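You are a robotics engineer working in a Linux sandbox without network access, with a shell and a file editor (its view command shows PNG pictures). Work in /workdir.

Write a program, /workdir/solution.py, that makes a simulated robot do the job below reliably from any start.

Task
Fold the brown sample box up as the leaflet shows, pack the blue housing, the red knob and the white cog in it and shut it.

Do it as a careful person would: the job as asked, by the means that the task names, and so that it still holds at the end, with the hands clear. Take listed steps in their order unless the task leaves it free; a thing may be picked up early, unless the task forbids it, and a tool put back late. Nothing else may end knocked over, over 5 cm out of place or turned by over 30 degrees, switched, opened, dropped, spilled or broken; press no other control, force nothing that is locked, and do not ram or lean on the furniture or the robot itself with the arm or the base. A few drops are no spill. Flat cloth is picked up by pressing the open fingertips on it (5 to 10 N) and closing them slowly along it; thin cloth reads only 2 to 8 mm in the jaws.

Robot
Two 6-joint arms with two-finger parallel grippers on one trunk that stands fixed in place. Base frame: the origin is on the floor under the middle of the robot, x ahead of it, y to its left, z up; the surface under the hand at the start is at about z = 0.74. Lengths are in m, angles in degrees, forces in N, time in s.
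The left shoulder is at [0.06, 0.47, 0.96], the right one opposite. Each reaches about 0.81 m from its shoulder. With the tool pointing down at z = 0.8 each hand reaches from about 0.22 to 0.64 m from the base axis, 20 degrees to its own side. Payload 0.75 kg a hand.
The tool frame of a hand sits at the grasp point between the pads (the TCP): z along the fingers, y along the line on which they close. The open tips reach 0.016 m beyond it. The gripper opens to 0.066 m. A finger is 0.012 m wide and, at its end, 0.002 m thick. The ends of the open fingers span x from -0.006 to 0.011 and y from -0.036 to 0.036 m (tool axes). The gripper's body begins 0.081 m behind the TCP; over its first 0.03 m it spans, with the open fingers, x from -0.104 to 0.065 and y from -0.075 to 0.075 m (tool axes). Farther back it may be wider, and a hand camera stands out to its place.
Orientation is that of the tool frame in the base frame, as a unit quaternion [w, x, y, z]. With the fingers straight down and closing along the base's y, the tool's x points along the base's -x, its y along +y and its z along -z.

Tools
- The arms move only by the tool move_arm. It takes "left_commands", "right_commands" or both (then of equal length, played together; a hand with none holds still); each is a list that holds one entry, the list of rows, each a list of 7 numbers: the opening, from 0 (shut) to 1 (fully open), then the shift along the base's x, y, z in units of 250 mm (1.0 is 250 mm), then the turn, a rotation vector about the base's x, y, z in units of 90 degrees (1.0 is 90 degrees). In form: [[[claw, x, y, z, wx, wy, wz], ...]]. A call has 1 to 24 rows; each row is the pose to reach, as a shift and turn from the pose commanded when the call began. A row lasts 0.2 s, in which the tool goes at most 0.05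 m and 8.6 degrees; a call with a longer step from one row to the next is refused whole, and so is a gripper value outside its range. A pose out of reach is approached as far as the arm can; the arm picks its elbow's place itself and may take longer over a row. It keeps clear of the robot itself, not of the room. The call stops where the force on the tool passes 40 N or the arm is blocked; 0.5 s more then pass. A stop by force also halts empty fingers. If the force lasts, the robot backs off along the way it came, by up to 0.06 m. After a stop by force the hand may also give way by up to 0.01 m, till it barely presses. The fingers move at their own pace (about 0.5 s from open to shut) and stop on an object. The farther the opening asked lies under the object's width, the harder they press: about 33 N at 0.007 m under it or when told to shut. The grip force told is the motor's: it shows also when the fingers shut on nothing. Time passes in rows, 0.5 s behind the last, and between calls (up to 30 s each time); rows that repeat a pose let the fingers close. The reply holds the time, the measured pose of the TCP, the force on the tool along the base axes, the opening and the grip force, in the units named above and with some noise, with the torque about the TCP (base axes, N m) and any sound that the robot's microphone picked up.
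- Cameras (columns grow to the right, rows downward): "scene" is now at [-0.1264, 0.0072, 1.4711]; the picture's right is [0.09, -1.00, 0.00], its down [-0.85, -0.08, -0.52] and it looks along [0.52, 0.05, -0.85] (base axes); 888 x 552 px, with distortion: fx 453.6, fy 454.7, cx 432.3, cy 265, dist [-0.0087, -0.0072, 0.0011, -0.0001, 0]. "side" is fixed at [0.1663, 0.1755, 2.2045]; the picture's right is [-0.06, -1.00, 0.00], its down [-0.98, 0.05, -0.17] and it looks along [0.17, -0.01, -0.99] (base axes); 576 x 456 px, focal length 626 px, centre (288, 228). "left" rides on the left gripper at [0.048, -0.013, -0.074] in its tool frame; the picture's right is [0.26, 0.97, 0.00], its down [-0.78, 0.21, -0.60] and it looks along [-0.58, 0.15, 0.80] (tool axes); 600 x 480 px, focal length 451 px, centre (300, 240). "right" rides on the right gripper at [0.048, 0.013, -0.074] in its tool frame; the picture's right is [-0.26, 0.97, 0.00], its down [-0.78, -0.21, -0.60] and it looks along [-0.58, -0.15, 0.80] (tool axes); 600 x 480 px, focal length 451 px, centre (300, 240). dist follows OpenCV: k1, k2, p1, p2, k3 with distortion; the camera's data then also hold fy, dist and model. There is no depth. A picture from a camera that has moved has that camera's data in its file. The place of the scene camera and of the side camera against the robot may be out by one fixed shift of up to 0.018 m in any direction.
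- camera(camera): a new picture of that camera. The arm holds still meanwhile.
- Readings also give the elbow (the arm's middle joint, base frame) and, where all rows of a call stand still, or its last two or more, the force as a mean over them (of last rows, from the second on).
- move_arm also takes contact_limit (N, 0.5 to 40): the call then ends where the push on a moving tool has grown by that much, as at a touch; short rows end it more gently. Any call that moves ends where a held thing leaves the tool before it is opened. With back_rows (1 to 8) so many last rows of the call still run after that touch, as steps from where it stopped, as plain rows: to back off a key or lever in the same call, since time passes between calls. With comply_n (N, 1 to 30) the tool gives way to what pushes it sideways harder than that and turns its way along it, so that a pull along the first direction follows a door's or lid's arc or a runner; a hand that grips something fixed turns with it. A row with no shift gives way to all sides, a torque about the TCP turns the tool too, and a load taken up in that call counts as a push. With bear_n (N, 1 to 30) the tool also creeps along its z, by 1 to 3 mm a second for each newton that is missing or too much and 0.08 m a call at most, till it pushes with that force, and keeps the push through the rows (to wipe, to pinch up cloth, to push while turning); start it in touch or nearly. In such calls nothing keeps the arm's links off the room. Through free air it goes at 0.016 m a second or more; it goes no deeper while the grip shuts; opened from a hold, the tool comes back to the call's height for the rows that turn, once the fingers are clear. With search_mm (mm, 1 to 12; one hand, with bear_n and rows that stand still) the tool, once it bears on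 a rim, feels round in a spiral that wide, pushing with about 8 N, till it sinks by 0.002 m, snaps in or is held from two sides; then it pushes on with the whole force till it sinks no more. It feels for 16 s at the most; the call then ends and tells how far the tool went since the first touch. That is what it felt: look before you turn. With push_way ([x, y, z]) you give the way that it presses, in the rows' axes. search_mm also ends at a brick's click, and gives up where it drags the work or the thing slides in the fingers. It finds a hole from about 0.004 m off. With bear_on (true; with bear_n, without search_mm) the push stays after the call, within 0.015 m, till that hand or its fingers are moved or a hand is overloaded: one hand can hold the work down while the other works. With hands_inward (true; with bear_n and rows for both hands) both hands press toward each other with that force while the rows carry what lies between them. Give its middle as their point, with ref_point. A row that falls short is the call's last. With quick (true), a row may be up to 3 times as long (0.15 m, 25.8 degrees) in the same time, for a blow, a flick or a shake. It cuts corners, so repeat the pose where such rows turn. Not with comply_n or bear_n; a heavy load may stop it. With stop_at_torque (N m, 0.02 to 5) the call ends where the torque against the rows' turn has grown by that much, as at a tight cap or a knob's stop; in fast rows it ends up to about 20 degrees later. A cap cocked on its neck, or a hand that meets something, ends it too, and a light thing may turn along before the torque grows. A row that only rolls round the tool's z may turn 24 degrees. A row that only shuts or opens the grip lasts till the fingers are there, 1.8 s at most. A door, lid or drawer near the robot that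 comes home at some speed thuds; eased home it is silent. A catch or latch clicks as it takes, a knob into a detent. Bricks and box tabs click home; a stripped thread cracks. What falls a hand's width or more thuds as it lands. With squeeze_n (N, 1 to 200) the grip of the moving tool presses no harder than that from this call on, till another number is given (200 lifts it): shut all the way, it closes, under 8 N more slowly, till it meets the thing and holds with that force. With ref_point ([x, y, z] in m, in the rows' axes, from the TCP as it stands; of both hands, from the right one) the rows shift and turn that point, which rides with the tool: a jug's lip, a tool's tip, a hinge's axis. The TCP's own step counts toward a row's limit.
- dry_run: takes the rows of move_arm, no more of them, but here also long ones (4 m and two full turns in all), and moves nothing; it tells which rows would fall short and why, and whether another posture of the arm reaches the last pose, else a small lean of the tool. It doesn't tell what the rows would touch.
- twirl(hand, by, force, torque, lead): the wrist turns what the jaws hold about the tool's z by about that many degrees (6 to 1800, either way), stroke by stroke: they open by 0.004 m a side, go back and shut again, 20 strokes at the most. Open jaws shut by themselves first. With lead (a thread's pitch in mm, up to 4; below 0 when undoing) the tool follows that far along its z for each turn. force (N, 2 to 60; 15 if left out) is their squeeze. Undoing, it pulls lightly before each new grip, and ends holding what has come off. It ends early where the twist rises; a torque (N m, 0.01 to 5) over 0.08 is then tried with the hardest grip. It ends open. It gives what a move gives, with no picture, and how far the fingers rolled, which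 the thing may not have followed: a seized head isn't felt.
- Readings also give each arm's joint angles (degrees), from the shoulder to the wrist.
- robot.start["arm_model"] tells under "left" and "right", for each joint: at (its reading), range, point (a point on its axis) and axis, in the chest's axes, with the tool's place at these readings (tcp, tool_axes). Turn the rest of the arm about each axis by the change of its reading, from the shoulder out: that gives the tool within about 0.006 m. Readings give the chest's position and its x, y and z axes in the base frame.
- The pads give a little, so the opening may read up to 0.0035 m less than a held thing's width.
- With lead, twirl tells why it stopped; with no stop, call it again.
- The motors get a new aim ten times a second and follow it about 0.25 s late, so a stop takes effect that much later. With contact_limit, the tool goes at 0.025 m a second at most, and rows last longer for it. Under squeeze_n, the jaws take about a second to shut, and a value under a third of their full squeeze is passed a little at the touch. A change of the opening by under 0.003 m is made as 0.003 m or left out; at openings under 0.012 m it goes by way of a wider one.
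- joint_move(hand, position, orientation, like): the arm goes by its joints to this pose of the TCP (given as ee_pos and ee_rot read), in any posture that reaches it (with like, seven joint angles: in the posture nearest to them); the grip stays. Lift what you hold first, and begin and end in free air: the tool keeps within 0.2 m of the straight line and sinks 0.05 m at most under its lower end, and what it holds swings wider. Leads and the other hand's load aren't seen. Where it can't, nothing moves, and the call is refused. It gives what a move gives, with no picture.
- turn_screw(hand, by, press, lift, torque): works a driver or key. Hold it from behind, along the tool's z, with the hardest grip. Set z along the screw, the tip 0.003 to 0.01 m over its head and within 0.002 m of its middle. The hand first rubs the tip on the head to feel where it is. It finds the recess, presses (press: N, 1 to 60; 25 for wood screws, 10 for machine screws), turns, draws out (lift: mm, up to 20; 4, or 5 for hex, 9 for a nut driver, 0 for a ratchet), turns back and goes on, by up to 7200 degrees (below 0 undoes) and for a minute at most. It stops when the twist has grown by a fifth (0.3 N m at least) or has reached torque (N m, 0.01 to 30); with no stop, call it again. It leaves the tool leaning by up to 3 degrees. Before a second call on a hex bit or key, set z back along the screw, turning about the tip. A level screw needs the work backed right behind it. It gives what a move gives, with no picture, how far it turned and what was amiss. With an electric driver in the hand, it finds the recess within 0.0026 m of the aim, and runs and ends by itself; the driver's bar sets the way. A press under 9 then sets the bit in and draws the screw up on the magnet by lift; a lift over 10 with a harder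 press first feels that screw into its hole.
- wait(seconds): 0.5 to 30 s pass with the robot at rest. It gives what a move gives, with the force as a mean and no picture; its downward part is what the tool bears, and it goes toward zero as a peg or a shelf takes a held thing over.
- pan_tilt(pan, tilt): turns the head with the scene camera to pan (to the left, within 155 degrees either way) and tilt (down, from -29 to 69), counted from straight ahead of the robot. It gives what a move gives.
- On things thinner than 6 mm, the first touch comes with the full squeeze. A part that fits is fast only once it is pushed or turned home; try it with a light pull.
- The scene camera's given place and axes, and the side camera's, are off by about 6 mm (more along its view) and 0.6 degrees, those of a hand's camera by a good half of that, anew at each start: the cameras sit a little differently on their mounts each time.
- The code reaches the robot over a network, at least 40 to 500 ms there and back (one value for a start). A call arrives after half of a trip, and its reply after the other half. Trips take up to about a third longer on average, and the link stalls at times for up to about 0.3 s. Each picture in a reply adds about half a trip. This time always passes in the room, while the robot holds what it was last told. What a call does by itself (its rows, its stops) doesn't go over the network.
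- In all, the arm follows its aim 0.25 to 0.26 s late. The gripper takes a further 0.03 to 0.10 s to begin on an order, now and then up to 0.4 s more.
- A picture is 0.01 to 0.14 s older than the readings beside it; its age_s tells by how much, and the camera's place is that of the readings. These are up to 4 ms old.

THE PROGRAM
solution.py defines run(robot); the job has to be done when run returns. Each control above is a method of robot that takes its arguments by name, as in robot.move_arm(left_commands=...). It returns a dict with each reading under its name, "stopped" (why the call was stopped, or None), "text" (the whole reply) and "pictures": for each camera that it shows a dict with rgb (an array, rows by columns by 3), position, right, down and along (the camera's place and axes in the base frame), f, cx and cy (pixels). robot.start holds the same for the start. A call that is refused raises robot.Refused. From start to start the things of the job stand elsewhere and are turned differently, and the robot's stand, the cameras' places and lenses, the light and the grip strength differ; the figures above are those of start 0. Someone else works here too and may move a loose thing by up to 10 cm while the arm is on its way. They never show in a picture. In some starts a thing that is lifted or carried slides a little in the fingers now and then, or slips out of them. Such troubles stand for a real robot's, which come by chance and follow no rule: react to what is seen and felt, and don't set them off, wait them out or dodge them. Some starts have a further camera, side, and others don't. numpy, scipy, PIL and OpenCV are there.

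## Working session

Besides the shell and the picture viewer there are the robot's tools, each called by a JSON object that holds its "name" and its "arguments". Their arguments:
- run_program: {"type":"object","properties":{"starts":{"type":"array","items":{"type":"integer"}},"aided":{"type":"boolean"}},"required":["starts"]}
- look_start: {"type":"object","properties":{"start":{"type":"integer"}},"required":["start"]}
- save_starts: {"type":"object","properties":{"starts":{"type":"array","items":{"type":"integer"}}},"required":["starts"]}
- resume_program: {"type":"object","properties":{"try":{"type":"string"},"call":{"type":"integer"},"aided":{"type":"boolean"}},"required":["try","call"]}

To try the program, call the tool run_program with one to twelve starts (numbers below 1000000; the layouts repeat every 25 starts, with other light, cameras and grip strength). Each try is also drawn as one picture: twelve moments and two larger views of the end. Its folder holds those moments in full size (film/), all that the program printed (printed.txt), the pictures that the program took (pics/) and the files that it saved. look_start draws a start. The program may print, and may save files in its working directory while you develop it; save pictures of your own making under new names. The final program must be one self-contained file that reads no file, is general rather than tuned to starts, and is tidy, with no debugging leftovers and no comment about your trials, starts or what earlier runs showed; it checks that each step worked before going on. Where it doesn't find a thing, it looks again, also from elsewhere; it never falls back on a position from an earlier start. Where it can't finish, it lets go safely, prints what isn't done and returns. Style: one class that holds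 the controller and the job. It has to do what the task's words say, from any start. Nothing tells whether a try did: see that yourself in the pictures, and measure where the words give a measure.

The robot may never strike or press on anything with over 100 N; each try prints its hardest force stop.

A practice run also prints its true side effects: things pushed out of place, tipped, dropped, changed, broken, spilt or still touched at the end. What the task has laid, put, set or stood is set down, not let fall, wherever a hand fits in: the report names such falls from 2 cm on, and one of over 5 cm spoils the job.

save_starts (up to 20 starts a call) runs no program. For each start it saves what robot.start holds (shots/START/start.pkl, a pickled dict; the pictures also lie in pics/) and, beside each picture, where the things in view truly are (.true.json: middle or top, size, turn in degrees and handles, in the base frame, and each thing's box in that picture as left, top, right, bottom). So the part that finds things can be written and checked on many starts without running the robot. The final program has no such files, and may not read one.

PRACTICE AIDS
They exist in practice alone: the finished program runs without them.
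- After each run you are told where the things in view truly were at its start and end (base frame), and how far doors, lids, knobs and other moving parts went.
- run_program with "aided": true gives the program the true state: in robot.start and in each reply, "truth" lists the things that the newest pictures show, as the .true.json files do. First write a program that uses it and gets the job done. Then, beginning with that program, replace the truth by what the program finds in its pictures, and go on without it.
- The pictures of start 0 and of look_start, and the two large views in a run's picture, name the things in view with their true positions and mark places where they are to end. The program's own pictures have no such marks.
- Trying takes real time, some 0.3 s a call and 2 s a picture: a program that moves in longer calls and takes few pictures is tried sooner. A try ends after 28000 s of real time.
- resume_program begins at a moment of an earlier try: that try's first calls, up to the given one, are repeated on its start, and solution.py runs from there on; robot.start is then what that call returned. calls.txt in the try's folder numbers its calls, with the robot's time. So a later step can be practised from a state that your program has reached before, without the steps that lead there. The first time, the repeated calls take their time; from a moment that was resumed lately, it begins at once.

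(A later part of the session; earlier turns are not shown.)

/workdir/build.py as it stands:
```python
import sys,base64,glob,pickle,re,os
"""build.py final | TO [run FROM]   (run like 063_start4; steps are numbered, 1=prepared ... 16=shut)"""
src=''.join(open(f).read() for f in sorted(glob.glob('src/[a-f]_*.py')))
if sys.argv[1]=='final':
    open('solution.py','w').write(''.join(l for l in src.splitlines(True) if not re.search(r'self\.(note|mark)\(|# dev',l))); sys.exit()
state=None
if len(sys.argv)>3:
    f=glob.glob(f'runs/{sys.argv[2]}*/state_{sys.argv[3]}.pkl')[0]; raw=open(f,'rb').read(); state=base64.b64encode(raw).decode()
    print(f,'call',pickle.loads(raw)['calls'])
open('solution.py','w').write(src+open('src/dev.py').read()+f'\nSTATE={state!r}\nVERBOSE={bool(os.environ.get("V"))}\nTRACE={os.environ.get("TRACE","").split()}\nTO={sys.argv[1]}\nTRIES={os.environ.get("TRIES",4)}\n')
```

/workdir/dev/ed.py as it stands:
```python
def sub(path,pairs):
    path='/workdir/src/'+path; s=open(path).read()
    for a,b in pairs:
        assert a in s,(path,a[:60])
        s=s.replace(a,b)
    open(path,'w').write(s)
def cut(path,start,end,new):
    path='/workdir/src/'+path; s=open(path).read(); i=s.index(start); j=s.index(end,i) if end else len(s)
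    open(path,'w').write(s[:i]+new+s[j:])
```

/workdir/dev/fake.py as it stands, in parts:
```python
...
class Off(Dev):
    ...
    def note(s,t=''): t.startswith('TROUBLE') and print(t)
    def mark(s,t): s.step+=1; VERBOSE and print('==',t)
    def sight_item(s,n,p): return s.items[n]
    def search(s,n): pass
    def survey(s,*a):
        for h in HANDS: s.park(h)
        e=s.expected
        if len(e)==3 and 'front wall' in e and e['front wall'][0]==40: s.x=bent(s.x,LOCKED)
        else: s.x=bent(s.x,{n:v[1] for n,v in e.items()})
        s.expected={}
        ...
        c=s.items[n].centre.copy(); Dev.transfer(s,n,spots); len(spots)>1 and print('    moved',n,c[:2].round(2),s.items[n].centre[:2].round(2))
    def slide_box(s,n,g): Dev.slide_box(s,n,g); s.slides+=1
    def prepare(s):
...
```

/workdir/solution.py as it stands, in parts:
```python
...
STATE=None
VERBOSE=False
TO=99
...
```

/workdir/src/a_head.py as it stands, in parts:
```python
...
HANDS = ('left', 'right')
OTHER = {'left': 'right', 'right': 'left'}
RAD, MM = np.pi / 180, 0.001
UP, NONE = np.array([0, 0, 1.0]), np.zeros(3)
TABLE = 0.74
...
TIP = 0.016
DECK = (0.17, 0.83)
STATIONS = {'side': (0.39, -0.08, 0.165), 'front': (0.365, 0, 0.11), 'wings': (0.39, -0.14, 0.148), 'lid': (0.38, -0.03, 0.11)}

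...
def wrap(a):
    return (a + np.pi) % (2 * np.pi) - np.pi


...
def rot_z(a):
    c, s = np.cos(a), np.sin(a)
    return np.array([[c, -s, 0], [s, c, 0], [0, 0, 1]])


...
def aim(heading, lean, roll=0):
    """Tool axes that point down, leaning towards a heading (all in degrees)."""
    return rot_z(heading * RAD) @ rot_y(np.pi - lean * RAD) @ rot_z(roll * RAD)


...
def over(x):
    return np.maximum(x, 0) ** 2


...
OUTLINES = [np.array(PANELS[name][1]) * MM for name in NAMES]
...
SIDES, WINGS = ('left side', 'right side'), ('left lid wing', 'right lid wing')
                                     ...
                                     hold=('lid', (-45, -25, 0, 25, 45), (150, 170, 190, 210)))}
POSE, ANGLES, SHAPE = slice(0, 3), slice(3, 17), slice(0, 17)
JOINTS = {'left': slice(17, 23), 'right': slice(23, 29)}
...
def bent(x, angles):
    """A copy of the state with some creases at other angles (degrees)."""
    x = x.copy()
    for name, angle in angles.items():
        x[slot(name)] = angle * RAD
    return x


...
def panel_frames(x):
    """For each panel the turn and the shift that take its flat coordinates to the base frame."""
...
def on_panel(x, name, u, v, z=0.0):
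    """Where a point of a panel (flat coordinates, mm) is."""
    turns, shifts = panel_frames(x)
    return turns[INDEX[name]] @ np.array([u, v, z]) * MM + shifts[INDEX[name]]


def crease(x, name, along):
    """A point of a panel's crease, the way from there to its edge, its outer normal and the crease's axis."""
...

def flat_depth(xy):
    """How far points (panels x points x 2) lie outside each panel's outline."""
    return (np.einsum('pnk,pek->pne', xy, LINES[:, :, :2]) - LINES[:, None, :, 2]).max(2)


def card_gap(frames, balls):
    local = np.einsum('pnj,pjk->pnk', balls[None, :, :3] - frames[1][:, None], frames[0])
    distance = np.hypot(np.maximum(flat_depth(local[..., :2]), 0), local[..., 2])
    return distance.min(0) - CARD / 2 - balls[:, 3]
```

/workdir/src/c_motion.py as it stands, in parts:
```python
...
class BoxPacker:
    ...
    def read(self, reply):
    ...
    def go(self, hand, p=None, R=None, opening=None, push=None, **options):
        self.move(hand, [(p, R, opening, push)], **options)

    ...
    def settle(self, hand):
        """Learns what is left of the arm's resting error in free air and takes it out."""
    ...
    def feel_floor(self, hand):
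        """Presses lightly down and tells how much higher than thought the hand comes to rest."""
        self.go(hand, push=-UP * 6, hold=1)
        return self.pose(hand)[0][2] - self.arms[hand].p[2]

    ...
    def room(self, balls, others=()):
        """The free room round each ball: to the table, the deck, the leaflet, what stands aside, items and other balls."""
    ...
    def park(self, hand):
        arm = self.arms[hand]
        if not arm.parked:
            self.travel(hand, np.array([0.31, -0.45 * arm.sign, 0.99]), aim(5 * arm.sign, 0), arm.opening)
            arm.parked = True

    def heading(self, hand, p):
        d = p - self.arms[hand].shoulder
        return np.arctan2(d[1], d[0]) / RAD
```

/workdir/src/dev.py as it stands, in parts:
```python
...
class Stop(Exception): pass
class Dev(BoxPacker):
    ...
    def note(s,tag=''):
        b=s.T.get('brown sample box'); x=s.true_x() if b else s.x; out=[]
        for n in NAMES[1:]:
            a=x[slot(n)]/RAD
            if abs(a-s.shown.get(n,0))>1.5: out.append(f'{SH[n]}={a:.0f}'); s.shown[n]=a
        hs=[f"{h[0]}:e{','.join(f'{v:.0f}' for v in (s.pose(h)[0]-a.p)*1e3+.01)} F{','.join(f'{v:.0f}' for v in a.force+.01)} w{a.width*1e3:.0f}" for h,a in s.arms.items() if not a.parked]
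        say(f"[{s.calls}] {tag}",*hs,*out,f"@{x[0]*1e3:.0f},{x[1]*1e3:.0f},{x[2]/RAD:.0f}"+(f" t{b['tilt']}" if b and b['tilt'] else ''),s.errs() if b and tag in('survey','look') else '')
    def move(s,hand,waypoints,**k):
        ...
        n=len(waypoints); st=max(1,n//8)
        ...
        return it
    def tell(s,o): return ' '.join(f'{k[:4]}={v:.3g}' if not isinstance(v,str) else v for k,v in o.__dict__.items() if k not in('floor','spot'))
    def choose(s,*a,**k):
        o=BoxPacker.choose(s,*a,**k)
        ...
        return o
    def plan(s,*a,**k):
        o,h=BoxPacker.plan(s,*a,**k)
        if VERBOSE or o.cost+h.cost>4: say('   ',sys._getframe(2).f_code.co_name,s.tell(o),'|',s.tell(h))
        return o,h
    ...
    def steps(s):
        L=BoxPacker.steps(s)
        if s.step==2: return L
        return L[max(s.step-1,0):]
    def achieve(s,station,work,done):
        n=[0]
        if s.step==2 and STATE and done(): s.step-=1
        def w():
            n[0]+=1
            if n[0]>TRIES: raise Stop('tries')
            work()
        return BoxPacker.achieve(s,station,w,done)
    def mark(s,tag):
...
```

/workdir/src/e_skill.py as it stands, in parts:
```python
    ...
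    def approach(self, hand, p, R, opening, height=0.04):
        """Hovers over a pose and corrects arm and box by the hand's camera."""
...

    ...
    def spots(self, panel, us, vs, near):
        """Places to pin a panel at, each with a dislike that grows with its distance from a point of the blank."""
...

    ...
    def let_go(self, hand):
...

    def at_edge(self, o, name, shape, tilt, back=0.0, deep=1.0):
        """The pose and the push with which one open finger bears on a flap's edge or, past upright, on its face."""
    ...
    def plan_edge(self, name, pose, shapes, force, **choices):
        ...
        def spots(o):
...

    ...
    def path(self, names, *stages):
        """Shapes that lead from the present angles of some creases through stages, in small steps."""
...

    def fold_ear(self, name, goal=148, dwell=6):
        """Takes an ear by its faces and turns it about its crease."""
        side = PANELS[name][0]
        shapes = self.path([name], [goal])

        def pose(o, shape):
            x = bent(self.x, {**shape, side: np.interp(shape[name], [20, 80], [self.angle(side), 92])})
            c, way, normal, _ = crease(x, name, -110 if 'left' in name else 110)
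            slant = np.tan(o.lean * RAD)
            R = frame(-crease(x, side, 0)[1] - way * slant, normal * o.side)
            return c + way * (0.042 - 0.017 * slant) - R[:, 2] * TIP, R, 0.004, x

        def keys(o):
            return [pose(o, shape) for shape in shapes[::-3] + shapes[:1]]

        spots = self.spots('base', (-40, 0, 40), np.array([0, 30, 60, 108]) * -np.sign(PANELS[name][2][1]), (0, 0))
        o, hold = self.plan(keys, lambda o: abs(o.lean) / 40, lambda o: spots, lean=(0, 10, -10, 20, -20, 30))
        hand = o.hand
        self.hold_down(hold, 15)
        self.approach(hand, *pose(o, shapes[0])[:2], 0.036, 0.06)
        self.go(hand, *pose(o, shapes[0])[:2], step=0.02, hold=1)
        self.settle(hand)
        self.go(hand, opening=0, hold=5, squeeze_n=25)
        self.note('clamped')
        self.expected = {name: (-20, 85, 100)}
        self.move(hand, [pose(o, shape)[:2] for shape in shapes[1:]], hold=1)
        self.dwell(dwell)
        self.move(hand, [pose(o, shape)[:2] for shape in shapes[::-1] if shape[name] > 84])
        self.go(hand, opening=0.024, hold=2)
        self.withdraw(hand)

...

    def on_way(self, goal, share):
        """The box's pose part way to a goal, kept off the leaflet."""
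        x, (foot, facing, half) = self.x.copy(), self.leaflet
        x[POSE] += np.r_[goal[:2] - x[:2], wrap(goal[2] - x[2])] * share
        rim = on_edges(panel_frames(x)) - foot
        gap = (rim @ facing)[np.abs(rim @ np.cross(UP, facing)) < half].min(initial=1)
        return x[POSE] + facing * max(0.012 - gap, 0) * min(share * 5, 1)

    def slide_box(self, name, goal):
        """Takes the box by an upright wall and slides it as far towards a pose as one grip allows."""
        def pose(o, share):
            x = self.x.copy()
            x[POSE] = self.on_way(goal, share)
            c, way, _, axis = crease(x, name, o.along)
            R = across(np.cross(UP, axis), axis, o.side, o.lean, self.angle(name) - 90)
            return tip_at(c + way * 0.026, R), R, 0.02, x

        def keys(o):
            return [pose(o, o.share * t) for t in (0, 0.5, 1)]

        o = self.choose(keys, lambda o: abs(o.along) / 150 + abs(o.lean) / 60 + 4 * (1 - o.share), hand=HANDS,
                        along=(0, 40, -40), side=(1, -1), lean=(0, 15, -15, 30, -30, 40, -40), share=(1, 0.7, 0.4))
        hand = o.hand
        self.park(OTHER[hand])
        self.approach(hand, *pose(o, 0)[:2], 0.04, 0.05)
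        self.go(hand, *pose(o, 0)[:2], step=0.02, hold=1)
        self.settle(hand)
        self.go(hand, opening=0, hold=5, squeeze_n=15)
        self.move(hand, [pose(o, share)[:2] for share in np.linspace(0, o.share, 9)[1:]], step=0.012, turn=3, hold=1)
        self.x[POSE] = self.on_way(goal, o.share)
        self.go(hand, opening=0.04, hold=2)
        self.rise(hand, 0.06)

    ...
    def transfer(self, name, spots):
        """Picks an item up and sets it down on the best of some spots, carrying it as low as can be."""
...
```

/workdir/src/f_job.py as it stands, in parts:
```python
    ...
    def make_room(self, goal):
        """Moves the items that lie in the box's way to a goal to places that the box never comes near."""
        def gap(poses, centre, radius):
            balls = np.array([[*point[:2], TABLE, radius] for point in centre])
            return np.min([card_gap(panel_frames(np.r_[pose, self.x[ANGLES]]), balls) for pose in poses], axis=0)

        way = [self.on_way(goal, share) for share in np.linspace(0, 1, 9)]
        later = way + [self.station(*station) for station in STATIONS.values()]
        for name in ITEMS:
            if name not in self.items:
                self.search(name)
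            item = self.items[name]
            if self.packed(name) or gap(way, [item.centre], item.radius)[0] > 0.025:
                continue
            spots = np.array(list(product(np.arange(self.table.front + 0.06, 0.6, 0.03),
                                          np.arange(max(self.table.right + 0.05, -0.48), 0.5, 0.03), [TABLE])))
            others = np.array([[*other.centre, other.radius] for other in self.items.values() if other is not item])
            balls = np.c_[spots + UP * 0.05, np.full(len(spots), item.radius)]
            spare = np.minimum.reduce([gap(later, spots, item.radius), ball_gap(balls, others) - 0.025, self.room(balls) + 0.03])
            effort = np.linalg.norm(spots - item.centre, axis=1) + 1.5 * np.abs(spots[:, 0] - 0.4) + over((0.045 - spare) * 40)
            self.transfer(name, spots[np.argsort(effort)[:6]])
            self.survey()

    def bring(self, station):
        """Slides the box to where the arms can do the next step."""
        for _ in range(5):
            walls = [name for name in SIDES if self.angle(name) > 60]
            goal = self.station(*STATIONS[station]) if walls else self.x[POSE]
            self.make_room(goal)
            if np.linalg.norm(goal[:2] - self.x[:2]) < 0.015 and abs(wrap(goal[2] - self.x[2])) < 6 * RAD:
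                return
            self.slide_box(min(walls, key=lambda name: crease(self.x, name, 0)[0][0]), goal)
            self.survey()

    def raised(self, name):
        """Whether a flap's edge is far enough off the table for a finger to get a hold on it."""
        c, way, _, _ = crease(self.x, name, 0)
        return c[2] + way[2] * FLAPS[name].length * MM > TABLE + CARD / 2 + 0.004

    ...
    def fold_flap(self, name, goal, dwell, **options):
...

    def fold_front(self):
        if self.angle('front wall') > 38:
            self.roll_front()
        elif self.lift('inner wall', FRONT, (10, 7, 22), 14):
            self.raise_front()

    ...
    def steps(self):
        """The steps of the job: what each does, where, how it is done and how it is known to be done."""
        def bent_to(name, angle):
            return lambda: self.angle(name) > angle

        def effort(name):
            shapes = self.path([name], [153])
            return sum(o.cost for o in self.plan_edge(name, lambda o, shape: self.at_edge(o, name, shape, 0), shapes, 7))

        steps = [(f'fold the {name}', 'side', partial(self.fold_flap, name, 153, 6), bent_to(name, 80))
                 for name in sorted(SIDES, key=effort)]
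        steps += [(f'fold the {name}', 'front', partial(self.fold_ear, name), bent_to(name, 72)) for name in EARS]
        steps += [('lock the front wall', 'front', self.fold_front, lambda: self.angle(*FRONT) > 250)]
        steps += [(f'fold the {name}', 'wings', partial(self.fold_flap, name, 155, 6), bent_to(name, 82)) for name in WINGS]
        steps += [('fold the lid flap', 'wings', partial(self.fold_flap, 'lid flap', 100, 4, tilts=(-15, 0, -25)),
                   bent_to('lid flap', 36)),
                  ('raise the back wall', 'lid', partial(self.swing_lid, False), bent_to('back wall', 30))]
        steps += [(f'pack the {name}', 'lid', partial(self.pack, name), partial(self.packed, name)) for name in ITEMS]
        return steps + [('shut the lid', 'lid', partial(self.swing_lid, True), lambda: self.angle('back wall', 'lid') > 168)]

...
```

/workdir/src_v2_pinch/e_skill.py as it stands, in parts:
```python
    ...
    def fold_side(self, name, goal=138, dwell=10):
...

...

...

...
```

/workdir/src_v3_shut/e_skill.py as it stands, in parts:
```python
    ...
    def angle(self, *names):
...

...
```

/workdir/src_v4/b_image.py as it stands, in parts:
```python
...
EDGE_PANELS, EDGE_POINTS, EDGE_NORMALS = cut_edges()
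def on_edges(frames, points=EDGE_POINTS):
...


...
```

```bash
cd /workdir; cat > /tmp/e3.py <<'E'
exec(open('/workdir/dev/ed.py').read())
sub('a_head.py',[("STATIONS = {'side': (0.39, -0.08, 0.165), 'front': (0.365, 0, 0.11), 'wings': (0.39, -0.14, 0.148), 'lid': (0.38, -0.03, 0.11)}",
"""STATIONS = {'near side': (0.41, -0.04, 0.165), 'far side': (0.355, -0.04, 0.11), 'front': (0.36, 0, 0.11),
            'wings': (0.39, -0.14, 0.148), 'lid': (0.38, -0.03, 0.11)}"""),
("def flat_depth(xy):",'''def pushed(pose, point, way, length):
    """Where the flat blank ends up when a finger shifts a point of it so far by pushing one way (flat coordinates)."""
    lever = point - MIDDLE
    spin = np.cross(lever, way)[2] / GYRATION ** 2
    time = length / np.linalg.norm(way + spin * np.cross(UP, lever))
    shift = MIDDLE - rot_z(spin * time) @ MIDDLE + rot_z(spin * time / 2) @ way * time
    return pose + rot_z(pose[2]) @ shift + UP * spin * time


def flat_depth(xy):'''),
("POSE, ANGLES, SHAPE =","MIDDLE, GYRATION = np.array([0, 0.062, 0]), 0.16\nPOSE, ANGLES, SHAPE ="),
])
sub('e_skill.py',[
("""        shapes = self.path([name], [goal])

        def pose(o, shape):
            x = bent(self.x, {**shape, side""","""        start, *shapes = self.path([name], [max(self.angle(name), 15)], [goal])
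        shapes = [shape for shape in shapes if shape[name] > 14]

        def pose(o, shape):
            x = bent(self.x, {**shape, side"""),
("""        self.approach(hand, *pose(o, shapes[0])[:2], 0.036, 0.06)
        self.go(hand, *pose(o, shapes[0])[:2], step=0.02, hold=1)
        self.settle(hand)
        self.go(hand, opening=0, hold=5, squeeze_n=25)
""","""        self.approach(hand, pose(o, start)[0], pose(o, shapes[0])[1], 0.044, 0.06)
        self.go(hand, pose(o, start)[0], step=0.02, hold=1)
        self.settle(hand)
        self.go(hand, *pose(o, shapes[0])[:2], 0.012, step=0.006)
        self.go(hand, opening=0, hold=4, squeeze_n=25)
"""),
])
cut('e_skill.py',"    def on_way(self","    def slide_box",'''    def leaflet_gap(self, pose):
        """How far the box would be from the leaflet's foot in a pose."""
        foot, facing, half = self.leaflet
        rim = on_edges(panel_frames(np.r_[pose, self.x[ANGLES]])) - foot
        return (rim @ facing)[np.abs(rim @ np.cross(UP, facing)) < half].min(initial=1)

    def on_way(self, goal, share):
        """The box's pose part way to a goal, kept off the leaflet."""
        pose = self.x[POSE] + np.r_[goal[:2] - self.x[:2], wrap(goal[2] - self.x[2])] * share
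        return pose + self.leaflet[1] * max(0.012 - self.leaflet_gap(pose), 0) * min(share * 5, 1)

    def plan_nudge(self, goal):
        """The push on the flat blank's edge that brings it nearest to a goal."""
        def miss(push):
            poses = [pushed(self.x[POSE], *push[:2], push[2] * share) for share in (0.5, 1)]
            off = np.r_[poses[1][:2] - goal[:2], wrap(poses[1][2] - goal[2])] / [0.06, 0.05, 0.25]
            gap = min(map(self.leaflet_gap, poses))
            return np.linalg.norm(off) + over((min(0.02, self.leaflet_gap(self.x[POSE])) - gap) / 0.006)

        def keys(o):
            o.point, o.way, o.length = pushes[o.push]
            return [(*self.nudging(o, share), 0, self.x) for share in (-0.015 / o.length, 1)]

        outside = np.c_[on_edges(panel_frames(self.x), EDGE_POINTS + EDGE_NORMALS * 0.02), np.full(len(EDGE_POINTS), 0.016)]
        free = (card_gap(panel_frames(self.x), outside) > 0) & (outside[:, 0] > self.table.front + 0.015)
        pushes = [(point, rot_z(slant * RAD) @ -normal, length) for slant in (0, 15, -15) for length in (0.025, 0.05, 0.085)
                  for point, normal in zip(EDGE_POINTS[free][::7], EDGE_NORMALS[free][::7])]
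        pushes = [push for push in pushes if on_panel(np.r_[pushed(self.x[POSE], *push), self.x[ANGLES]], 'base',
                                                      *push[0][:2] / MM)[0] > self.table.front + 0.015]
        misses = list(map(miss, pushes))
        return self.choose(keys, lambda o: misses[o.push] + o.lean / 100, touching=0.1, hand=HANDS, push=range(len(pushes)),
                           lean=(0, 15, 30), roll=(90, -90))

    def nudging(self, o, share):
        """The pose of the shut fingers part way through a push."""
        x = np.r_[pushed(self.x[POSE], o.point, o.way, o.length * share), self.x[ANGLES]]
        point = on_panel(x, 'base', *o.point[:2] / MM, -1.5) - rot_z(x[2]) @ o.way * 0.003
        R = aim(self.heading(o.hand, point), o.lean, o.roll)
        return point - R[:, 2] * TIP, R

    def nudge(self, o):
        """Slides the flat blank over the table with the fingertips at its edge."""
        hand, shares = o.hand, np.linspace(-0.015 / o.length, 1, 8)
        self.park(OTHER[hand])
        self.approach(hand, *self.nudging(o, shares[0]), 0)
        p, R = self.nudging(o, shares[0])
        self.go(hand, p + UP * 0.007, R, step=0.02, hold=1)
        self.settle(hand)
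        self.go(hand, p, step=0.005)
        floor = self.feel_floor(hand)
        self.move(hand, [(p + UP * floor, R, 0, -UP * 4) for p, R in (self.nudging(o, share) for share in shares)],
                  step=0.008, hold=1)
        self.note('nudged')
        self.x[POSE] = pushed(self.x[POSE], o.point, o.way, o.length)
        self.let_go(hand)

''')
cut('f_job.py',"    def bring(self","    def raised",'''    def square_up(self):
        """Nudges the flat blank until it lies about square to the robot, within the reach of both arms."""
        for _ in range(10):
            goal = self.station(*STATIONS['far side'])
            goal[0] = np.clip(self.x[0], 0.34, 0.43)
            if (np.abs(np.r_[goal[:2] - self.x[:2], wrap(goal[2] - self.x[2])]) < [0.04, 0.06, 20 * RAD]).all():
                break
            o = self.plan_nudge(goal)
            if not self.make_room(pushed(self.x[POSE], o.point, o.way, o.length)):
                self.nudge(o)
                self.survey()
        self.make_room(self.x[POSE])

    def bring(self, station):
        """Slides the box to where the arms can do the next step."""
        walls = [name for name in SIDES if self.angle(name) > 60]
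        if not walls:
            return self.square_up()
        if station == 'side':
            station = 'far side' if crease(self.x, min(SIDES, key=self.angle), 0)[0][0] > self.x[0] else 'near side'
        for _ in range(5):
            goal = self.station(*STATIONS[station])
            self.make_room(goal)
            if np.linalg.norm(goal[:2] - self.x[:2]) < 0.015 and abs(wrap(goal[2] - self.x[2])) < 6 * RAD:
                return
            self.slide_box(min(walls, key=lambda name: crease(self.x, name, 0)[0][0]), goal)
            self.survey()

''')
sub('f_job.py',[
('''places that the box never comes near."""''','''places that it never comes near; tells if any was."""'''),
("""        later = way + [self.station(*station) for station in STATIONS.values()]
""","""        later, moved = way + [self.station(*station) for station in STATIONS.values()], False
"""),
("""            self.transfer(name, spots[np.argsort(effort)[:6]])
            self.survey()
""","""            self.transfer(name, spots[np.argsort(effort)[:6]])
            self.survey()
            moved = True
        return moved
"""),
("    def fold_front(self):",'''    def fold_side(self):
        def effort(name):
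            rim = on_edges(panel_frames(bent(self.x, {name: 45})))
            cramped = self.room(np.insert(rim[rim[:, 2] > TABLE + 0.02], 3, 0, axis=1)).min() < 0.005
            plans = self.plan_edge(name, lambda o, shape: self.at_edge(o, name, shape, 0), self.path([name], [153]), 7)
            return 20 * cramped - 3 * self.raised(name) + sum(o.cost for o in plans)

        standing = max(map(self.angle, SIDES)) > 60
        self.fold_flap(min(SIDES, key=self.angle if standing else effort), 153, 6)

    def fold_front(self):'''),
])
cut('f_job.py',"        def effort(name):\n            shapes","        steps += [(f'fold the {name}', 'front'","""        steps = [('fold one side', 'side', self.fold_side, lambda: max(map(self.angle, SIDES)) > 80),
                 ('fold the other side', 'side', self.fold_side, lambda: min(map(self.angle, SIDES)) > 79)]
""")
sub('dev.py',[("        if s.step==2: return L\n",""),("        if s.step==2 and STATE and done(): s.step-=1\n","")])
E
python3 /tmp/e3.py; python3 - <<'E'
exec(open('/workdir/dev/data.py').read())
A=[cv2.contourArea((o*1e3).astype(np.float32)) for o in OUTLINES]; C=np.array([o.mean(0) for o in OUTLINES]); m=np.average(C,0,A); print(m, np.sqrt(np.average([((o-m)**2).sum(1).mean() for o in OUTLINES],0,A)), np.average([np.linalg.norm(o-m,axis=1).mean() for o in OUTLINES],0,A))
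E
sed -i 's/    def slide_box(s,n,g)/    def nudge(s,o): Dev.nudge(s,o); print("    nudge",o.hand,(o.point[:2]*1e3).round(),o.length,"lean",o.lean,"cost %.1f"%o.cost,s.x[:2].round(2),round(s.x[2]\/RAD))\n    def slide_box(s,n,g)/' dev/fake.py; sed -i 's/TO=99;/TO=int(os.environ.get("TO",99));/' dev/fake.py; (TO=2 python3 dev/fake.py 0 1 2 3 5 7 > /tmp/a.txt 2>&1 & TO=2 python3 dev/fake.py 6 8 9 10 11 12 >/tmp/b.txt 2>&1; wait); cat /tmp/a.txt /tmp/b.txt | cut -c1-170 | grep -v "^stop"
```

```text
[0.    0.061] 0.1774023603892453 0.167683856118501
START 0 [0.43 0.01] 21 front 0.20 right -0.52 leaf [ 0.63 -0.03]
    moved cog [ 0.51 -0.24] [ 0.41 -0.41]
    nudge left [126. 264.] 0.085 lean 0 cost 0.7 [ 0.43 -0.04] 9
The box is folded, packed and shut.
   slides 4 rows 649.0 cpu 85
START 1 [ 0.46 -0.08] -2 front 0.24 right -0.57 leaf [0.64 0.05]
    moved housing [0.41 0.35] [0.39 0.45]
    moved knob [ 0.3  -0.28] [ 0.39 -0.42]
The box is folded, packed and shut.
   slides 4 rows 647.0 cpu 93
START 2 [0.38 0.04] 155 front 0.24 right -0.58 leaf [0.67 0.01]
    moved cog [ 0.48 -0.19] [ 0.42 -0.42]
    nudge left [ 131. -137.] 0.085 lean 0 cost 1.3 [0.36 0.01] 168
    effort left side=1 alon=-60 lean=-15 cost=6.63 | right turn=40 lean=45 roll=45 base u=30 v=-20 cost=1.21
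The box is folded, packed and shut.
   slides 4 rows 651.6 cpu 89
START 3 [ 0.3  -0.08] -33 front 0.21 right -0.58 leaf [0.6 0.1]
    moved knob [ 0.35 -0.31] [ 0.39 -0.42]
    nudge right [ 111. -137.] 0.085 lean 0 cost 1.5 [ 0.34 -0.05] -19
    moved cog [ 0.43 -0.3 ] [ 0.48 -0.48]
The box is folded, packed and shut.
   slides 4 rows 655.2 cpu 88
START 5 [0.34 0.17] 177 front 0.20 right -0.52 leaf [0.6  0.18]
    nudge left [ -14. -191.] 0.085 lean 0 cost 1.1 [0.34 0.08] 174
    effort left side=-1 alon=-60 lean=-8 cost=13.3 | right turn=40 lean=45 roll=0 base u=-50 v=20 cost=2.35
    moved knob [ 0.26 -0.32] [ 0.38 -0.41]
    moved cog [ 0.48 -0.26] [ 0.5  -0.38]
The box is folded, packed and shut.
   slides 4 rows 673.2 cpu 95
START 7 [0.37 0.08] 16 front 0.20 right -0.47 leaf [0.61 0.26]
    moved cog [ 0.31 -0.19] [ 0.38 -0.42]
    nudge left [123. 266.] 0.085 lean 0 cost 1.1 [ 0.35 -0.  ] 9
    effort right side=-1 alon=-60 lean=8 cost=3.14 | left turn=-40 lean=45 roll=0 base u=30 v=-20 cost=1.39
    moved knob [ 0.38 -0.24] [ 0.5  -0.42]
The box is folded, packed and shut.
   slides 4 rows 659.8000000000001 cpu 93
START 6 [0.42 0.19] 116 front 0.20 right -0.52 leaf [0.68 0.1 ]
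Traceback (most recent call last):
  File "/workdir/dev/fake.py", line 51, in <module>
    try: j.run()
         ~~~~~^^
  File "<string>", line 1650, in run
  File "<string>", line 79, in achieve
  File "<string>", line 1637, in achieve
  File "<string>", line 1542, in bring
  File "<string>", line 1532, in square_up
  File "<string>", line 1217, in plan_nudge
  File "<string>", line 60, in choose
  File "<string>", line 57, in tell
  File "<string>", line 57, in <genexpr>
TypeError: unsupported format string passed to numpy.ndarray.__format__
```

```bash
cd /workdir; sed -i "s/if k not in('floor','spot'))/if k not in('floor','spot','point','way'))/" src/dev.py; python3 - <<'E'
s=open('/workdir/dev/fake.py').read()
s=s.replace("def mark(s,t): s.step+=1; VERBOSE and print('==',t)","def mark(s,t):\n        s.step+=1; VERBOSE and print('==',t)\n        if s.step>=TO: raise Stop()")
open('/workdir/dev/fake.py','w').write(s)
E
(TO=1 python3 dev/fake.py 6 8 9  > /tmp/a.txt 2>&1 & TO=1 python3 dev/fake.py 10 11 12 >/tmp/b.txt 2>&1; wait); cat /tmp/a.txt /tmp/b.txt | cut -c1-170 | grep -v "^stop"
```

```text
START 6 [0.42 0.19] 116 front 0.20 right -0.52 leaf [0.68 0.1 ]
    plan_nudge left push=194 lean=0 roll=90 leng=0.085 cost=4.58
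    nudge left [ 111. -137.] 0.085 lean 0 cost 4.6 [0.37 0.14] 125
    plan_nudge left push=86 lean=0 roll=90 leng=0.085 cost=3.62
    nudge left [ 111. -137.] 0.085 lean 0 cost 3.6 [0.32 0.12] 137
    plan_nudge left push=65 lean=0 roll=90 leng=0.085 cost=2.78
    nudge left [  71. -191.] 0.085 lean 0 cost 2.8 [0.28 0.08] 147
    plan_nudge left push=183 lean=0 roll=90 leng=0.085 cost=2.53
    nudge left [ -86. -177.] 0.085 lean 0 cost 2.5 [0.25 0.1 ] 160
    nudge left [ -35. -191.] 0.025 lean 0 cost 2.5 [0.23 0.08] 162
    nudge left [ -35. -191.] 0.025 lean 0 cost 2.5 [0.22 0.06] 164
    plan_nudge left push=63 lean=0 roll=90 leng=0.025 cost=2.54
    nudge left [ -63. -191.] 0.025 lean 0 cost 2.5 [0.22 0.05] 160
    plan_nudge left push=123 lean=0 roll=90 leng=0.025 cost=2.55
    nudge left [ -86. -185.] 0.025 lean 0 cost 2.6 [0.21 0.06] 164
    plan_nudge left push=58 lean=0 roll=90 leng=0.025 cost=2.61
    nudge left [ -63. -191.] 0.025 lean 0 cost 2.6 [0.21 0.04] 161
    plan_nudge left push=118 lean=0 roll=90 leng=0.025 cost=2.63
    nudge left [ -86. -185.] 0.025 lean 0 cost 2.6 [0.2  0.05] 165
    effort left side=-1 alon=-60 lean=35 cost=1.75 | right turn=40 lean=25 roll=-45 base u=-30 v=0 cost=2.51
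    effort left side=-1 alon=0 lean=8 cost=32.2 | right turn=60 lean=35 roll=45 base u=-50 v=40 cost=1.61
    reach_edge left side=-1 alon=-60 lean=35 ramp=-14 tilt=0 cost=1.75 | right turn=40 lean=25 roll=-45 base u=-30 v=0 cost=2.37
   slides 0 rows 214.0 cpu 65
START 8 [ 0.34 -0.05] 21 front 0.20 right -0.57 leaf [0.58 0.14]
    nudge right [  86. -189.] 0.085 lean 0 cost 1.0 [ 0.3  -0.06] 8
    effort right side=-1 alon=-20 lean=8 cost=32.7 | left turn=-40 lean=45 roll=0 base u=30 v=20 cost=1.39
   slides 0 rows 65.2 cpu 54
START 9 [0.37 0.1 ] -142 front 0.20 right -0.53 leaf [0.65 0.11]
    moved cog [ 0.52 -0.27] [ 0.38 -0.42]
    nudge left [-111. -137.] 0.085 lean 0 cost 2.0 [0.41 0.06] -154
    nudge left [ -71. -191.] 0.085 lean 0 cost 1.2 [0.45 0.03] -167
   slides 0 rows 95.0 cpu 42
START 10 [ 0.41 -0.12] 8 front 0.24 right -0.59 leaf [0.66 0.14]
    moved housing [0.33 0.33] [0.39 0.42]
    moved cog [ 0.31 -0.32] [ 0.39 -0.42]
    nudge right [ -43. -191.] 0.085 lean 0 cost 0.4 [ 0.4  -0.05] 1
   slides 0 rows 88.2 cpu 41
START 11 [ 0.3  -0.03] 18 front 0.20 right -0.58 leaf [0.59 0.12]
    nudge left [108. 271.] 0.05 lean 0 cost 1.4 [ 0.29 -0.06] 12
    nudge right [ -14. -191.] 0.025 lean 0 cost 1.2 [ 0.28 -0.05] 8
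    nudge right [  -6. -191.] 0.025 lean 0 cost 1.3 [ 0.27 -0.03] 6
    nudge left [115. 268.] 0.025 lean 0 cost 1.3 [ 0.27 -0.05] 2
    nudge right [  47. -191.] 0.025 lean 0 cost 1.2 [ 0.28 -0.04] 6
    nudge left [123. 266.] 0.025 lean 0 cost 1.3 [ 0.27 -0.05] 2
    nudge right [  47. -191.] 0.025 lean 0 cost 1.2 [ 0.28 -0.04] 6
    nudge left [123. 266.] 0.025 lean 0 cost 1.2 [ 0.27 -0.05] 2
    nudge right [  43. -191.] 0.025 lean 0 cost 1.2 [ 0.28 -0.04] 6
    nudge left [130. 263.] 0.025 lean 0 cost 1.2 [ 0.28 -0.05] 2
    effort left side=-1 alon=0 lean=-8 cost=32.2 | right turn=60 lean=45 roll=0 base u=50 v=-40 cost=1.63
   slides 0 rows 178.8 cpu 71
START 12 [0.4  0.04] -33 front 0.24 right -0.53 leaf [0.64 0.11]
    moved cog [ 0.4  -0.23] [ 0.39 -0.42]
    nudge left [-108.  271.] 0.085 lean 0 cost 1.7 [ 0.39 -0.02] -22
    nudge left [-60. 331.] 0.085 lean 0 cost 0.9 [ 0.38 -0.06] -10
    effort left side=1 alon=40 lean=-15 cost=6.49 | right turn=40 lean=45 roll=45 base u=-10 v=0 cost=1.27
   slides 0 rows 99.4 cpu 40
```

```bash
cd /workdir; cat > /tmp/e4.py <<'E'
exec(open('/workdir/dev/ed.py').read())
sub('f_job.py',[("""            goal = self.station(*STATIONS['far side'])
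            goal[0] = np.clip(self.x[0], 0.34, 0.43)
            if (np.abs(np.r_[goal[:2] - self.x[:2], wrap(goal[2] - self.x[2])]) < [0.04, 0.06, 20 * RAD]).all():
""","""            goal = self.station(*STATIONS['flat'])
            if (np.abs(np.r_[goal[:2] - self.x[:2], wrap(goal[2] - self.x[2])]) < [0.11, 0.065, 22 * RAD]).all():
""")])
sub('a_head.py',[("STATIONS = {'near side'","STATIONS = {'flat': (0.38, -0.04, 0.11), 'near side'"),(" 'front': (0.36, 0, 0.11),\n            'wings'","\n            'front': (0.36, 0, 0.11), 'wings'")])
sub('e_skill.py',[("/ [0.06, 0.05, 0.25]","/ [0.04, 0.06, 0.3]")])
E
python3 /tmp/e4.py; (TO=1 python3 dev/fake.py 6 8 9 3 > /tmp/a.txt 2>&1 & TO=1 python3 dev/fake.py 11 12 5 7 >/tmp/b.txt 2>&1; wait); cat /tmp/a.txt /tmp/b.txt | cut -c1-170 | grep -E "START|nudge [lr].*\[|reach"
```

```text
START 6 [0.42 0.19] 116 front 0.20 right -0.52 leaf [0.68 0.1 ]
    nudge left [ 111. -137.] 0.085 lean 0 cost 3.8 [0.37 0.14] 125
    nudge left [ 111. -137.] 0.085 lean 0 cost 3.3 [0.32 0.12] 137
    nudge left [  71. -191.] 0.025 lean 0 cost 3.2 [0.31 0.12] 141
    nudge left [  71. -191.] 0.025 lean 0 cost 3.3 [0.3  0.11] 143
    nudge left [  71. -191.] 0.025 lean 0 cost 3.3 [0.29 0.08] 144
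    nudge left [ -86. -177.] 0.025 lean 0 cost 3.3 [0.28 0.09] 148
    nudge left [ -86. -177.] 0.025 lean 0 cost 3.4 [0.27 0.1 ] 152
    nudge left [ -71. -191.] 0.025 lean 0 cost 3.5 [0.27 0.08] 148
    nudge left [ -71. -191.] 0.025 lean 0 cost 3.6 [0.27 0.07] 145
    nudge left [  87. -160.] 0.05 lean 0 cost 3.6 [0.29 0.06] 136
START 8 [ 0.34 -0.05] 21 front 0.20 right -0.57 leaf [0.58 0.14]
START 9 [0.37 0.1 ] -142 front 0.20 right -0.53 leaf [0.65 0.11]
    nudge left [-111. -137.] 0.085 lean 0 cost 1.8 [0.41 0.06] -154
    nudge right [ 60. 331.] 0.085 lean 0 cost 1.5 [0.4 0.1] -166
START 3 [ 0.3  -0.08] -33 front 0.21 right -0.58 leaf [0.6 0.1]
    nudge right [ 111. -137.] 0.085 lean 0 cost 1.6 [ 0.34 -0.05] -19
START 11 [ 0.3  -0.03] 18 front 0.20 right -0.58 leaf [0.59 0.12]
START 12 [0.4  0.04] -33 front 0.24 right -0.53 leaf [0.64 0.11]
    nudge left [-108.  271.] 0.085 lean 0 cost 1.4 [ 0.39 -0.02] -22
START 5 [0.34 0.17] 177 front 0.20 right -0.52 leaf [0.6  0.18]
    nudge left [ -14. -191.] 0.085 lean 0 cost 1.4 [0.34 0.08] 174
START 7 [0.37 0.08] 16 front 0.20 right -0.47 leaf [0.61 0.26]
    nudge left [123. 266.] 0.085 lean 0 cost 1.2 [ 0.35 -0.  ] 9
```

```bash
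cd /workdir; cat > /tmp/e5.py <<'E'
exec(open('/workdir/dev/ed.py').read())
cut('a_head.py',"def pushed(pose","def flat_depth(xy):",'''def placed(pose, point):
    """Where points of the flat blank lie on the table; both are complex numbers."""
    return pose[..., 0] + 1j * pose[..., 1] + point * np.exp(1j * pose[..., 2])


def pushed(pose, point, way, length):
    """The pose of the flat blank after a finger has shifted a point of it so far by pushing one way."""
    lever = point - MIDDLE
    spin = (np.conj(lever) * way).imag / GYRATION ** 2
    time = length / np.abs(way + 1j * spin * lever)
    centre = placed(pose, MIDDLE * (1 - np.exp(1j * spin * time)) + way * time * np.exp(0.5j * spin * time))
    return np.stack([centre.real, centre.imag, pose[..., 2] + spin * time], -1)


''')
sub('a_head.py',[("MIDDLE, GYRATION = np.array([0, 0.062, 0]), 0.16","MIDDLE, GYRATION, PLANE = 0.061j, 0.165, np.array([1, 1j, 0])")])
cut('e_skill.py',"    def leaflet_gap","    def on_way",'''    def leaflet_gap(self, pose):
        """How far the box would be from the leaflet's foot in some poses."""
        foot, facing, half = self.leaflet
        rim = on_edges(panel_frames(np.r_[NONE, self.x[ANGLES]]))[::4] @ PLANE
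        rim = (placed(pose[..., None, :], rim) - foot @ PLANE) / (facing @ PLANE)
        return np.where(np.abs(rim.imag) < half, rim.real, 1).min(-1)

''')
cut('e_skill.py',"    def plan_nudge","    def nudge(self",'''    def plan_nudge(self, goal):
        """The push on the flat blank's edge that is the best first one towards a goal."""
        outside = np.insert(on_edges(panel_frames(self.x), EDGE_POINTS + EDGE_NORMALS * 0.02), 3, 0.016, axis=1)
        free = np.flatnonzero(card_gap(panel_frames(self.x), outside) > 0)[::9]
        points, ways, lengths = map(np.array, zip(*[
            (EDGE_POINTS[i] @ PLANE, -EDGE_NORMALS[i] @ PLANE * np.exp(1j * slant * RAD), length)
            for i in free for slant in (0, 15, -15) for length in (0.04, 0.085)]))

        def options(pose):
            after = pushed(pose, points, ways, lengths)
            finger = np.minimum(placed(pose, points - ways * 0.015).real, placed(after, points).real)
            off = np.c_[after[:, :2] - goal[:2], wrap(after[:, 2] - goal[2])] / [0.05, 0.05, 0.3]
            return after, (np.linalg.norm(off, axis=1) + 50 * (finger < self.table.front + 0.015)
                           + over((min(0.02, self.leaflet_gap(pose)) - self.leaflet_gap(after)) / 0.006))

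        def outlook(pose, miss, depth=3):
            if not depth or not 1 < miss < 20:
                return max(miss, 0.9) + miss / 5
            after, misses = options(pose)
            return min(miss, 0.3 + outlook(after[misses.argmin()], misses.min(), depth - 1)) + miss / 5

        def keys(o):
            o.point, o.way, o.length = points[o.push], ways[o.push], lengths[o.push]
            return [(*self.nudging(o, share), 0, self.x) for share in (-0.015 / o.length, 1)]

        prospects = list(map(outlook, *options(self.x[POSE])))
        return self.choose(keys, lambda o: prospects[o.push] + o.lean / 100, touching=0.1, hand=HANDS,
                           push=range(len(points)), lean=(0, 15, 30), roll=(90, -90))

    def nudging(self, o, share):
        """The pose of the shut fingers part way through a push."""
        spot = placed(pushed(self.x[POSE], o.point, o.way, o.length * share), o.point - o.way * 0.003)
        point = np.array([spot.real, spot.imag, TABLE])
        R = aim(self.heading(o.hand, point), o.lean, o.roll)
        return point - R[:, 2] * TIP, R

''')
E
python3 /tmp/e5.py; sed -i 's/(o.point\[:2\]\*1e3).round()/np.round(o.point*1e3)/' dev/fake.py; (TO=1 python3 dev/fake.py 6 9 3 > /tmp/a.txt 2>&1 & TO=1 python3 dev/fake.py 12 5 7 2 >/tmp/b.txt 2>&1; wait); cat /tmp/a.txt /tmp/b.txt | cut -c1-170 | grep -E "START|nudge [lr].*\[|reach|cpu|Err"
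```

```text
START 6 [0.42 0.19] 116 front 0.20 right -0.52 leaf [0.68 0.1 ]
    nudge left (123-137j) 0.085 lean 0 cost 4.6 [0.38 0.17] 128
    nudge left (123-137j) 0.085 lean 0 cost 3.9 [0.34 0.12] 138
    nudge left (123-137j) 0.085 lean 0 cost 3.3 [0.3  0.07] 147
    nudge left (63-191j) 0.04 lean 0 cost 3.2 [0.28 0.06] 153
    nudge left (-88-156j) 0.04 lean 0 cost 3.3 [0.26 0.07] 159
    nudge left (-83-191j) 0.04 lean 0 cost 3.4 [0.27 0.05] 153
    nudge left (-88-156j) 0.04 lean 0 cost 3.5 [0.25 0.06] 160
    nudge left (-83-191j) 0.04 lean 0 cost 3.6 [0.25 0.04] 154
    nudge left (-88-156j) 0.04 lean 0 cost 3.8 [0.24 0.05] 161
    reach_edge left side=-1 alon=-20 lean=15 ramp=-14 tilt=0 cost=0.366 | right turn=20 lean=15 roll=-90 base u=10 v=60 cost=4.59
   slides 0 rows 211.0 cpu 54
START 9 [0.37 0.1 ] -142 front 0.20 right -0.53 leaf [0.65 0.11]
    nudge left (-83-191j) 0.085 lean 0 cost 2.0 [0.41 0.08] -154
    nudge left (-83-191j) 0.085 lean 0 cost 1.7 [0.45 0.05] -166
   slides 0 rows 102.4 cpu 34
START 3 [ 0.3  -0.08] -33 front 0.21 right -0.58 leaf [0.6 0.1]
    nudge right (123-137j) 0.085 lean 0 cost 1.7 [ 0.34 -0.05] -20
   slides 0 rows 76.0 cpu 23
START 12 [0.4  0.04] -33 front 0.24 right -0.53 leaf [0.64 0.11]
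    nudge left (-115+268j) 0.085 lean 0 cost 1.7 [ 0.39 -0.02] -22
   slides 0 rows 81.4 cpu 25
START 5 [0.34 0.17] 177 front 0.20 right -0.52 leaf [0.6  0.18]
    nudge left (-10-191j) 0.085 lean 0 cost 1.5 [0.34 0.08] 175
   slides 0 rows 69.8 cpu 29
START 7 [0.37 0.08] 16 front 0.20 right -0.47 leaf [0.61 0.26]
    nudge left (100+274j) 0.085 lean 0 cost 1.4 [ 0.36 -0.01] 13
   slides 0 rows 96.4 cpu 25
START 2 [0.38 0.04] 155 front 0.24 right -0.58 leaf [0.67 0.01]
    nudge left (123-137j) 0.085 lean 0 cost 1.3 [0.35 0.02] 168
   slides 0 rows 78.4 cpu 25
```

```bash
cd /workdir; cat > /tmp/e6.py <<'E'
exec(open('/workdir/dev/ed.py').read())
cut('f_job.py',"    def square_up(self","    def bring(self",'''    def effort(self, name):
        """How hard a side is to fold where the blank lies."""
        rim = on_edges(panel_frames(bent(self.x, {name: 45})))
        cramped = self.room(np.insert(rim[rim[:, 2] > TABLE + 0.02], 3, 0, axis=1)).min() < 0.005
        plans = self.plan_edge(name, lambda o, shape: self.at_edge(o, name, shape, 0), self.path([name], [153]), 7)
        return 20 * cramped - 2 * self.raised(name) + self.prised[name] / 3 + sum(o.cost for o in plans)

    def square_up(self):
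        """Nudges the flat blank until both arms can work well on one of its sides."""
        for _ in range(10):
            self.make_room(self.x[POSE])
            goal = self.station(*STATIONS['flat'])
            off = np.abs(np.r_[goal[:2] - self.x[:2], wrap(goal[2] - self.x[2])])
            if (off < [0.09, 0.05, 15 * RAD]).all() or min(map(self.effort, SIDES)) < 2.8:
                return
            o = self.plan_nudge(goal)
            if not self.make_room(pushed(self.x[POSE], o.point, o.way, o.length)):
                self.nudge(o)
                self.survey()

''')
cut('f_job.py',"        def effort(name):\n            rim","    def fold_front(self)",'''        standing = max(map(self.angle, SIDES)) > 60
        self.fold_flap(min(SIDES, key=self.angle if standing else self.effort), 153, 6)

''')
cut('e_skill.py',"        def options(pose):","        return self.choose(keys, lambda o: prospects",'''        after = pushed(self.x[POSE], points, ways, lengths)
        finger = np.minimum(placed(self.x[POSE], points - ways * 0.015).real, placed(after, points).real)
        off = np.c_[after[:, :2] - goal[:2], wrap(after[:, 2] - goal[2])] / [0.04, 0.04, 0.4]
        misses = (np.linalg.norm(off, axis=1) + 50 * (finger < self.table.front + 0.015)
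                  + over((min(0.02, self.leaflet_gap(self.x[POSE])) - self.leaflet_gap(after)) / 0.006))

        def keys(o):
            o.point, o.way, o.length = points[o.push], ways[o.push], lengths[o.push]
            return [(*self.nudging(o, share), 0, self.x) for share in (-0.015 / o.length, 1)]

''')
sub('e_skill.py',[("prospects[o.push]","misses[o.push]"),("that is the best first one towards a goal","that brings it nearest to a goal")])
sub('dev.py',[("        if VERBOSE or o.cost+h.cost>4:","        if sys._getframe(2).f_code.co_name!='effort' and (VERBOSE or o.cost+h.cost>4):")])
E
python3 /tmp/e6.py; (V=1 TO=1 python3 dev/fake.py 6 9 3 0 1 8 > /tmp/a.txt 2>&1 & V=1 TO=1 python3 dev/fake.py 12 5 7 2 10 11 >/tmp/b.txt 2>&1; wait); cat /tmp/a.txt /tmp/b.txt | cut -c1-170 | grep -E "START|nudge [lr].*\[|reach.*tilt|Err" | sed 's/ front 0.*//'
```

```text
START 6 [0.42 0.19] 116
    nudge left (123-137j) 0.085 lean 0 cost 3.7 [0.37 0.15] 125
    reach_edge left side=1 alon=-20 lean=-15 ramp=-14 tilt=0 cost=0.242 | right turn=20 lean=35 roll=-45 base u=-50 v=20 cost=1.74
START 9 [0.37 0.1 ] -142
    reach_edge left side=1 alon=0 lean=8 ramp=-14 tilt=0 cost=0.0852 | right turn=-40 lean=45 roll=-45 base u=50 v=0 cost=1.28
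START 3 [ 0.3  -0.08] -33
    nudge right (123-137j) 0.085 lean 0 cost 1.4 [ 0.34 -0.05] -20
    reach_edge right side=-1 alon=-20 lean=-8 ramp=-14 tilt=0 cost=0.145 | left turn=40 lean=45 roll=0 base u=-30 v=40 cost=1.74
START 0 [0.43 0.01] 21
    reach_edge right side=-1 alon=-60 lean=8 ramp=-14 tilt=0 cost=0.62 | left turn=-40 lean=45 roll=0 base u=30 v=-20 cost=1.43
START 1 [ 0.46 -0.08] -2
    reach_edge right side=-1 alon=0 lean=15 ramp=-7 tilt=0 cost=0.694 | left turn=-40 lean=45 roll=0 base u=-10 v=60 cost=1.84
START 8 [ 0.34 -0.05] 21
    reach_edge left side=1 alon=60 lean=15 ramp=-14 tilt=0 cost=0.467 | right turn=40 lean=45 roll=0 base u=-50 v=0 cost=1.91
START 12 [0.4  0.04] -33
    reach_edge left side=-1 alon=0 lean=8 ramp=-14 tilt=0 cost=0.146 | right turn=60 lean=35 roll=45 base u=50 v=-40 cost=1.61
START 5 [0.34 0.17] 177
    reach_edge left side=-1 alon=0 lean=8 ramp=-14 tilt=0 cost=0.185 | right turn=0 lean=25 roll=-45 base u=50 v=60 cost=1.51
START 7 [0.37 0.08] 16
    reach_edge left side=1 alon=20 lean=15 ramp=-14 tilt=0 cost=0.282 | right turn=-40 lean=45 roll=0 base u=-50 v=-20 cost=1.49
START 2 [0.38 0.04] 155
    reach_edge left side=1 alon=0 lean=-8 ramp=-7 tilt=0 cost=0.433 | right turn=40 lean=45 roll=45 base u=-50 v=20 cost=1.35
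START 10 [ 0.41 -0.12] 8
    reach_edge left side=-1 alon=60 lean=-25 ramp=-7 tilt=0 cost=1.09 | right turn=60 lean=45 roll=0 base u=50 v=40 cost=1.54
START 11 [ 0.3  -0.03] 18
    reach_edge right side=1 alon=-60 lean=-25 ramp=-7 tilt=0 cost=0.993 | left turn=40 lean=45 roll=0 base u=30 v=-20 cost=1.22
```

```bash
cd /workdir; TRACE=roll_front TRIES=3 python3 build.py 8 063_start2 7
```

```text
runs/063_start2/state_7.pkl call 378
```

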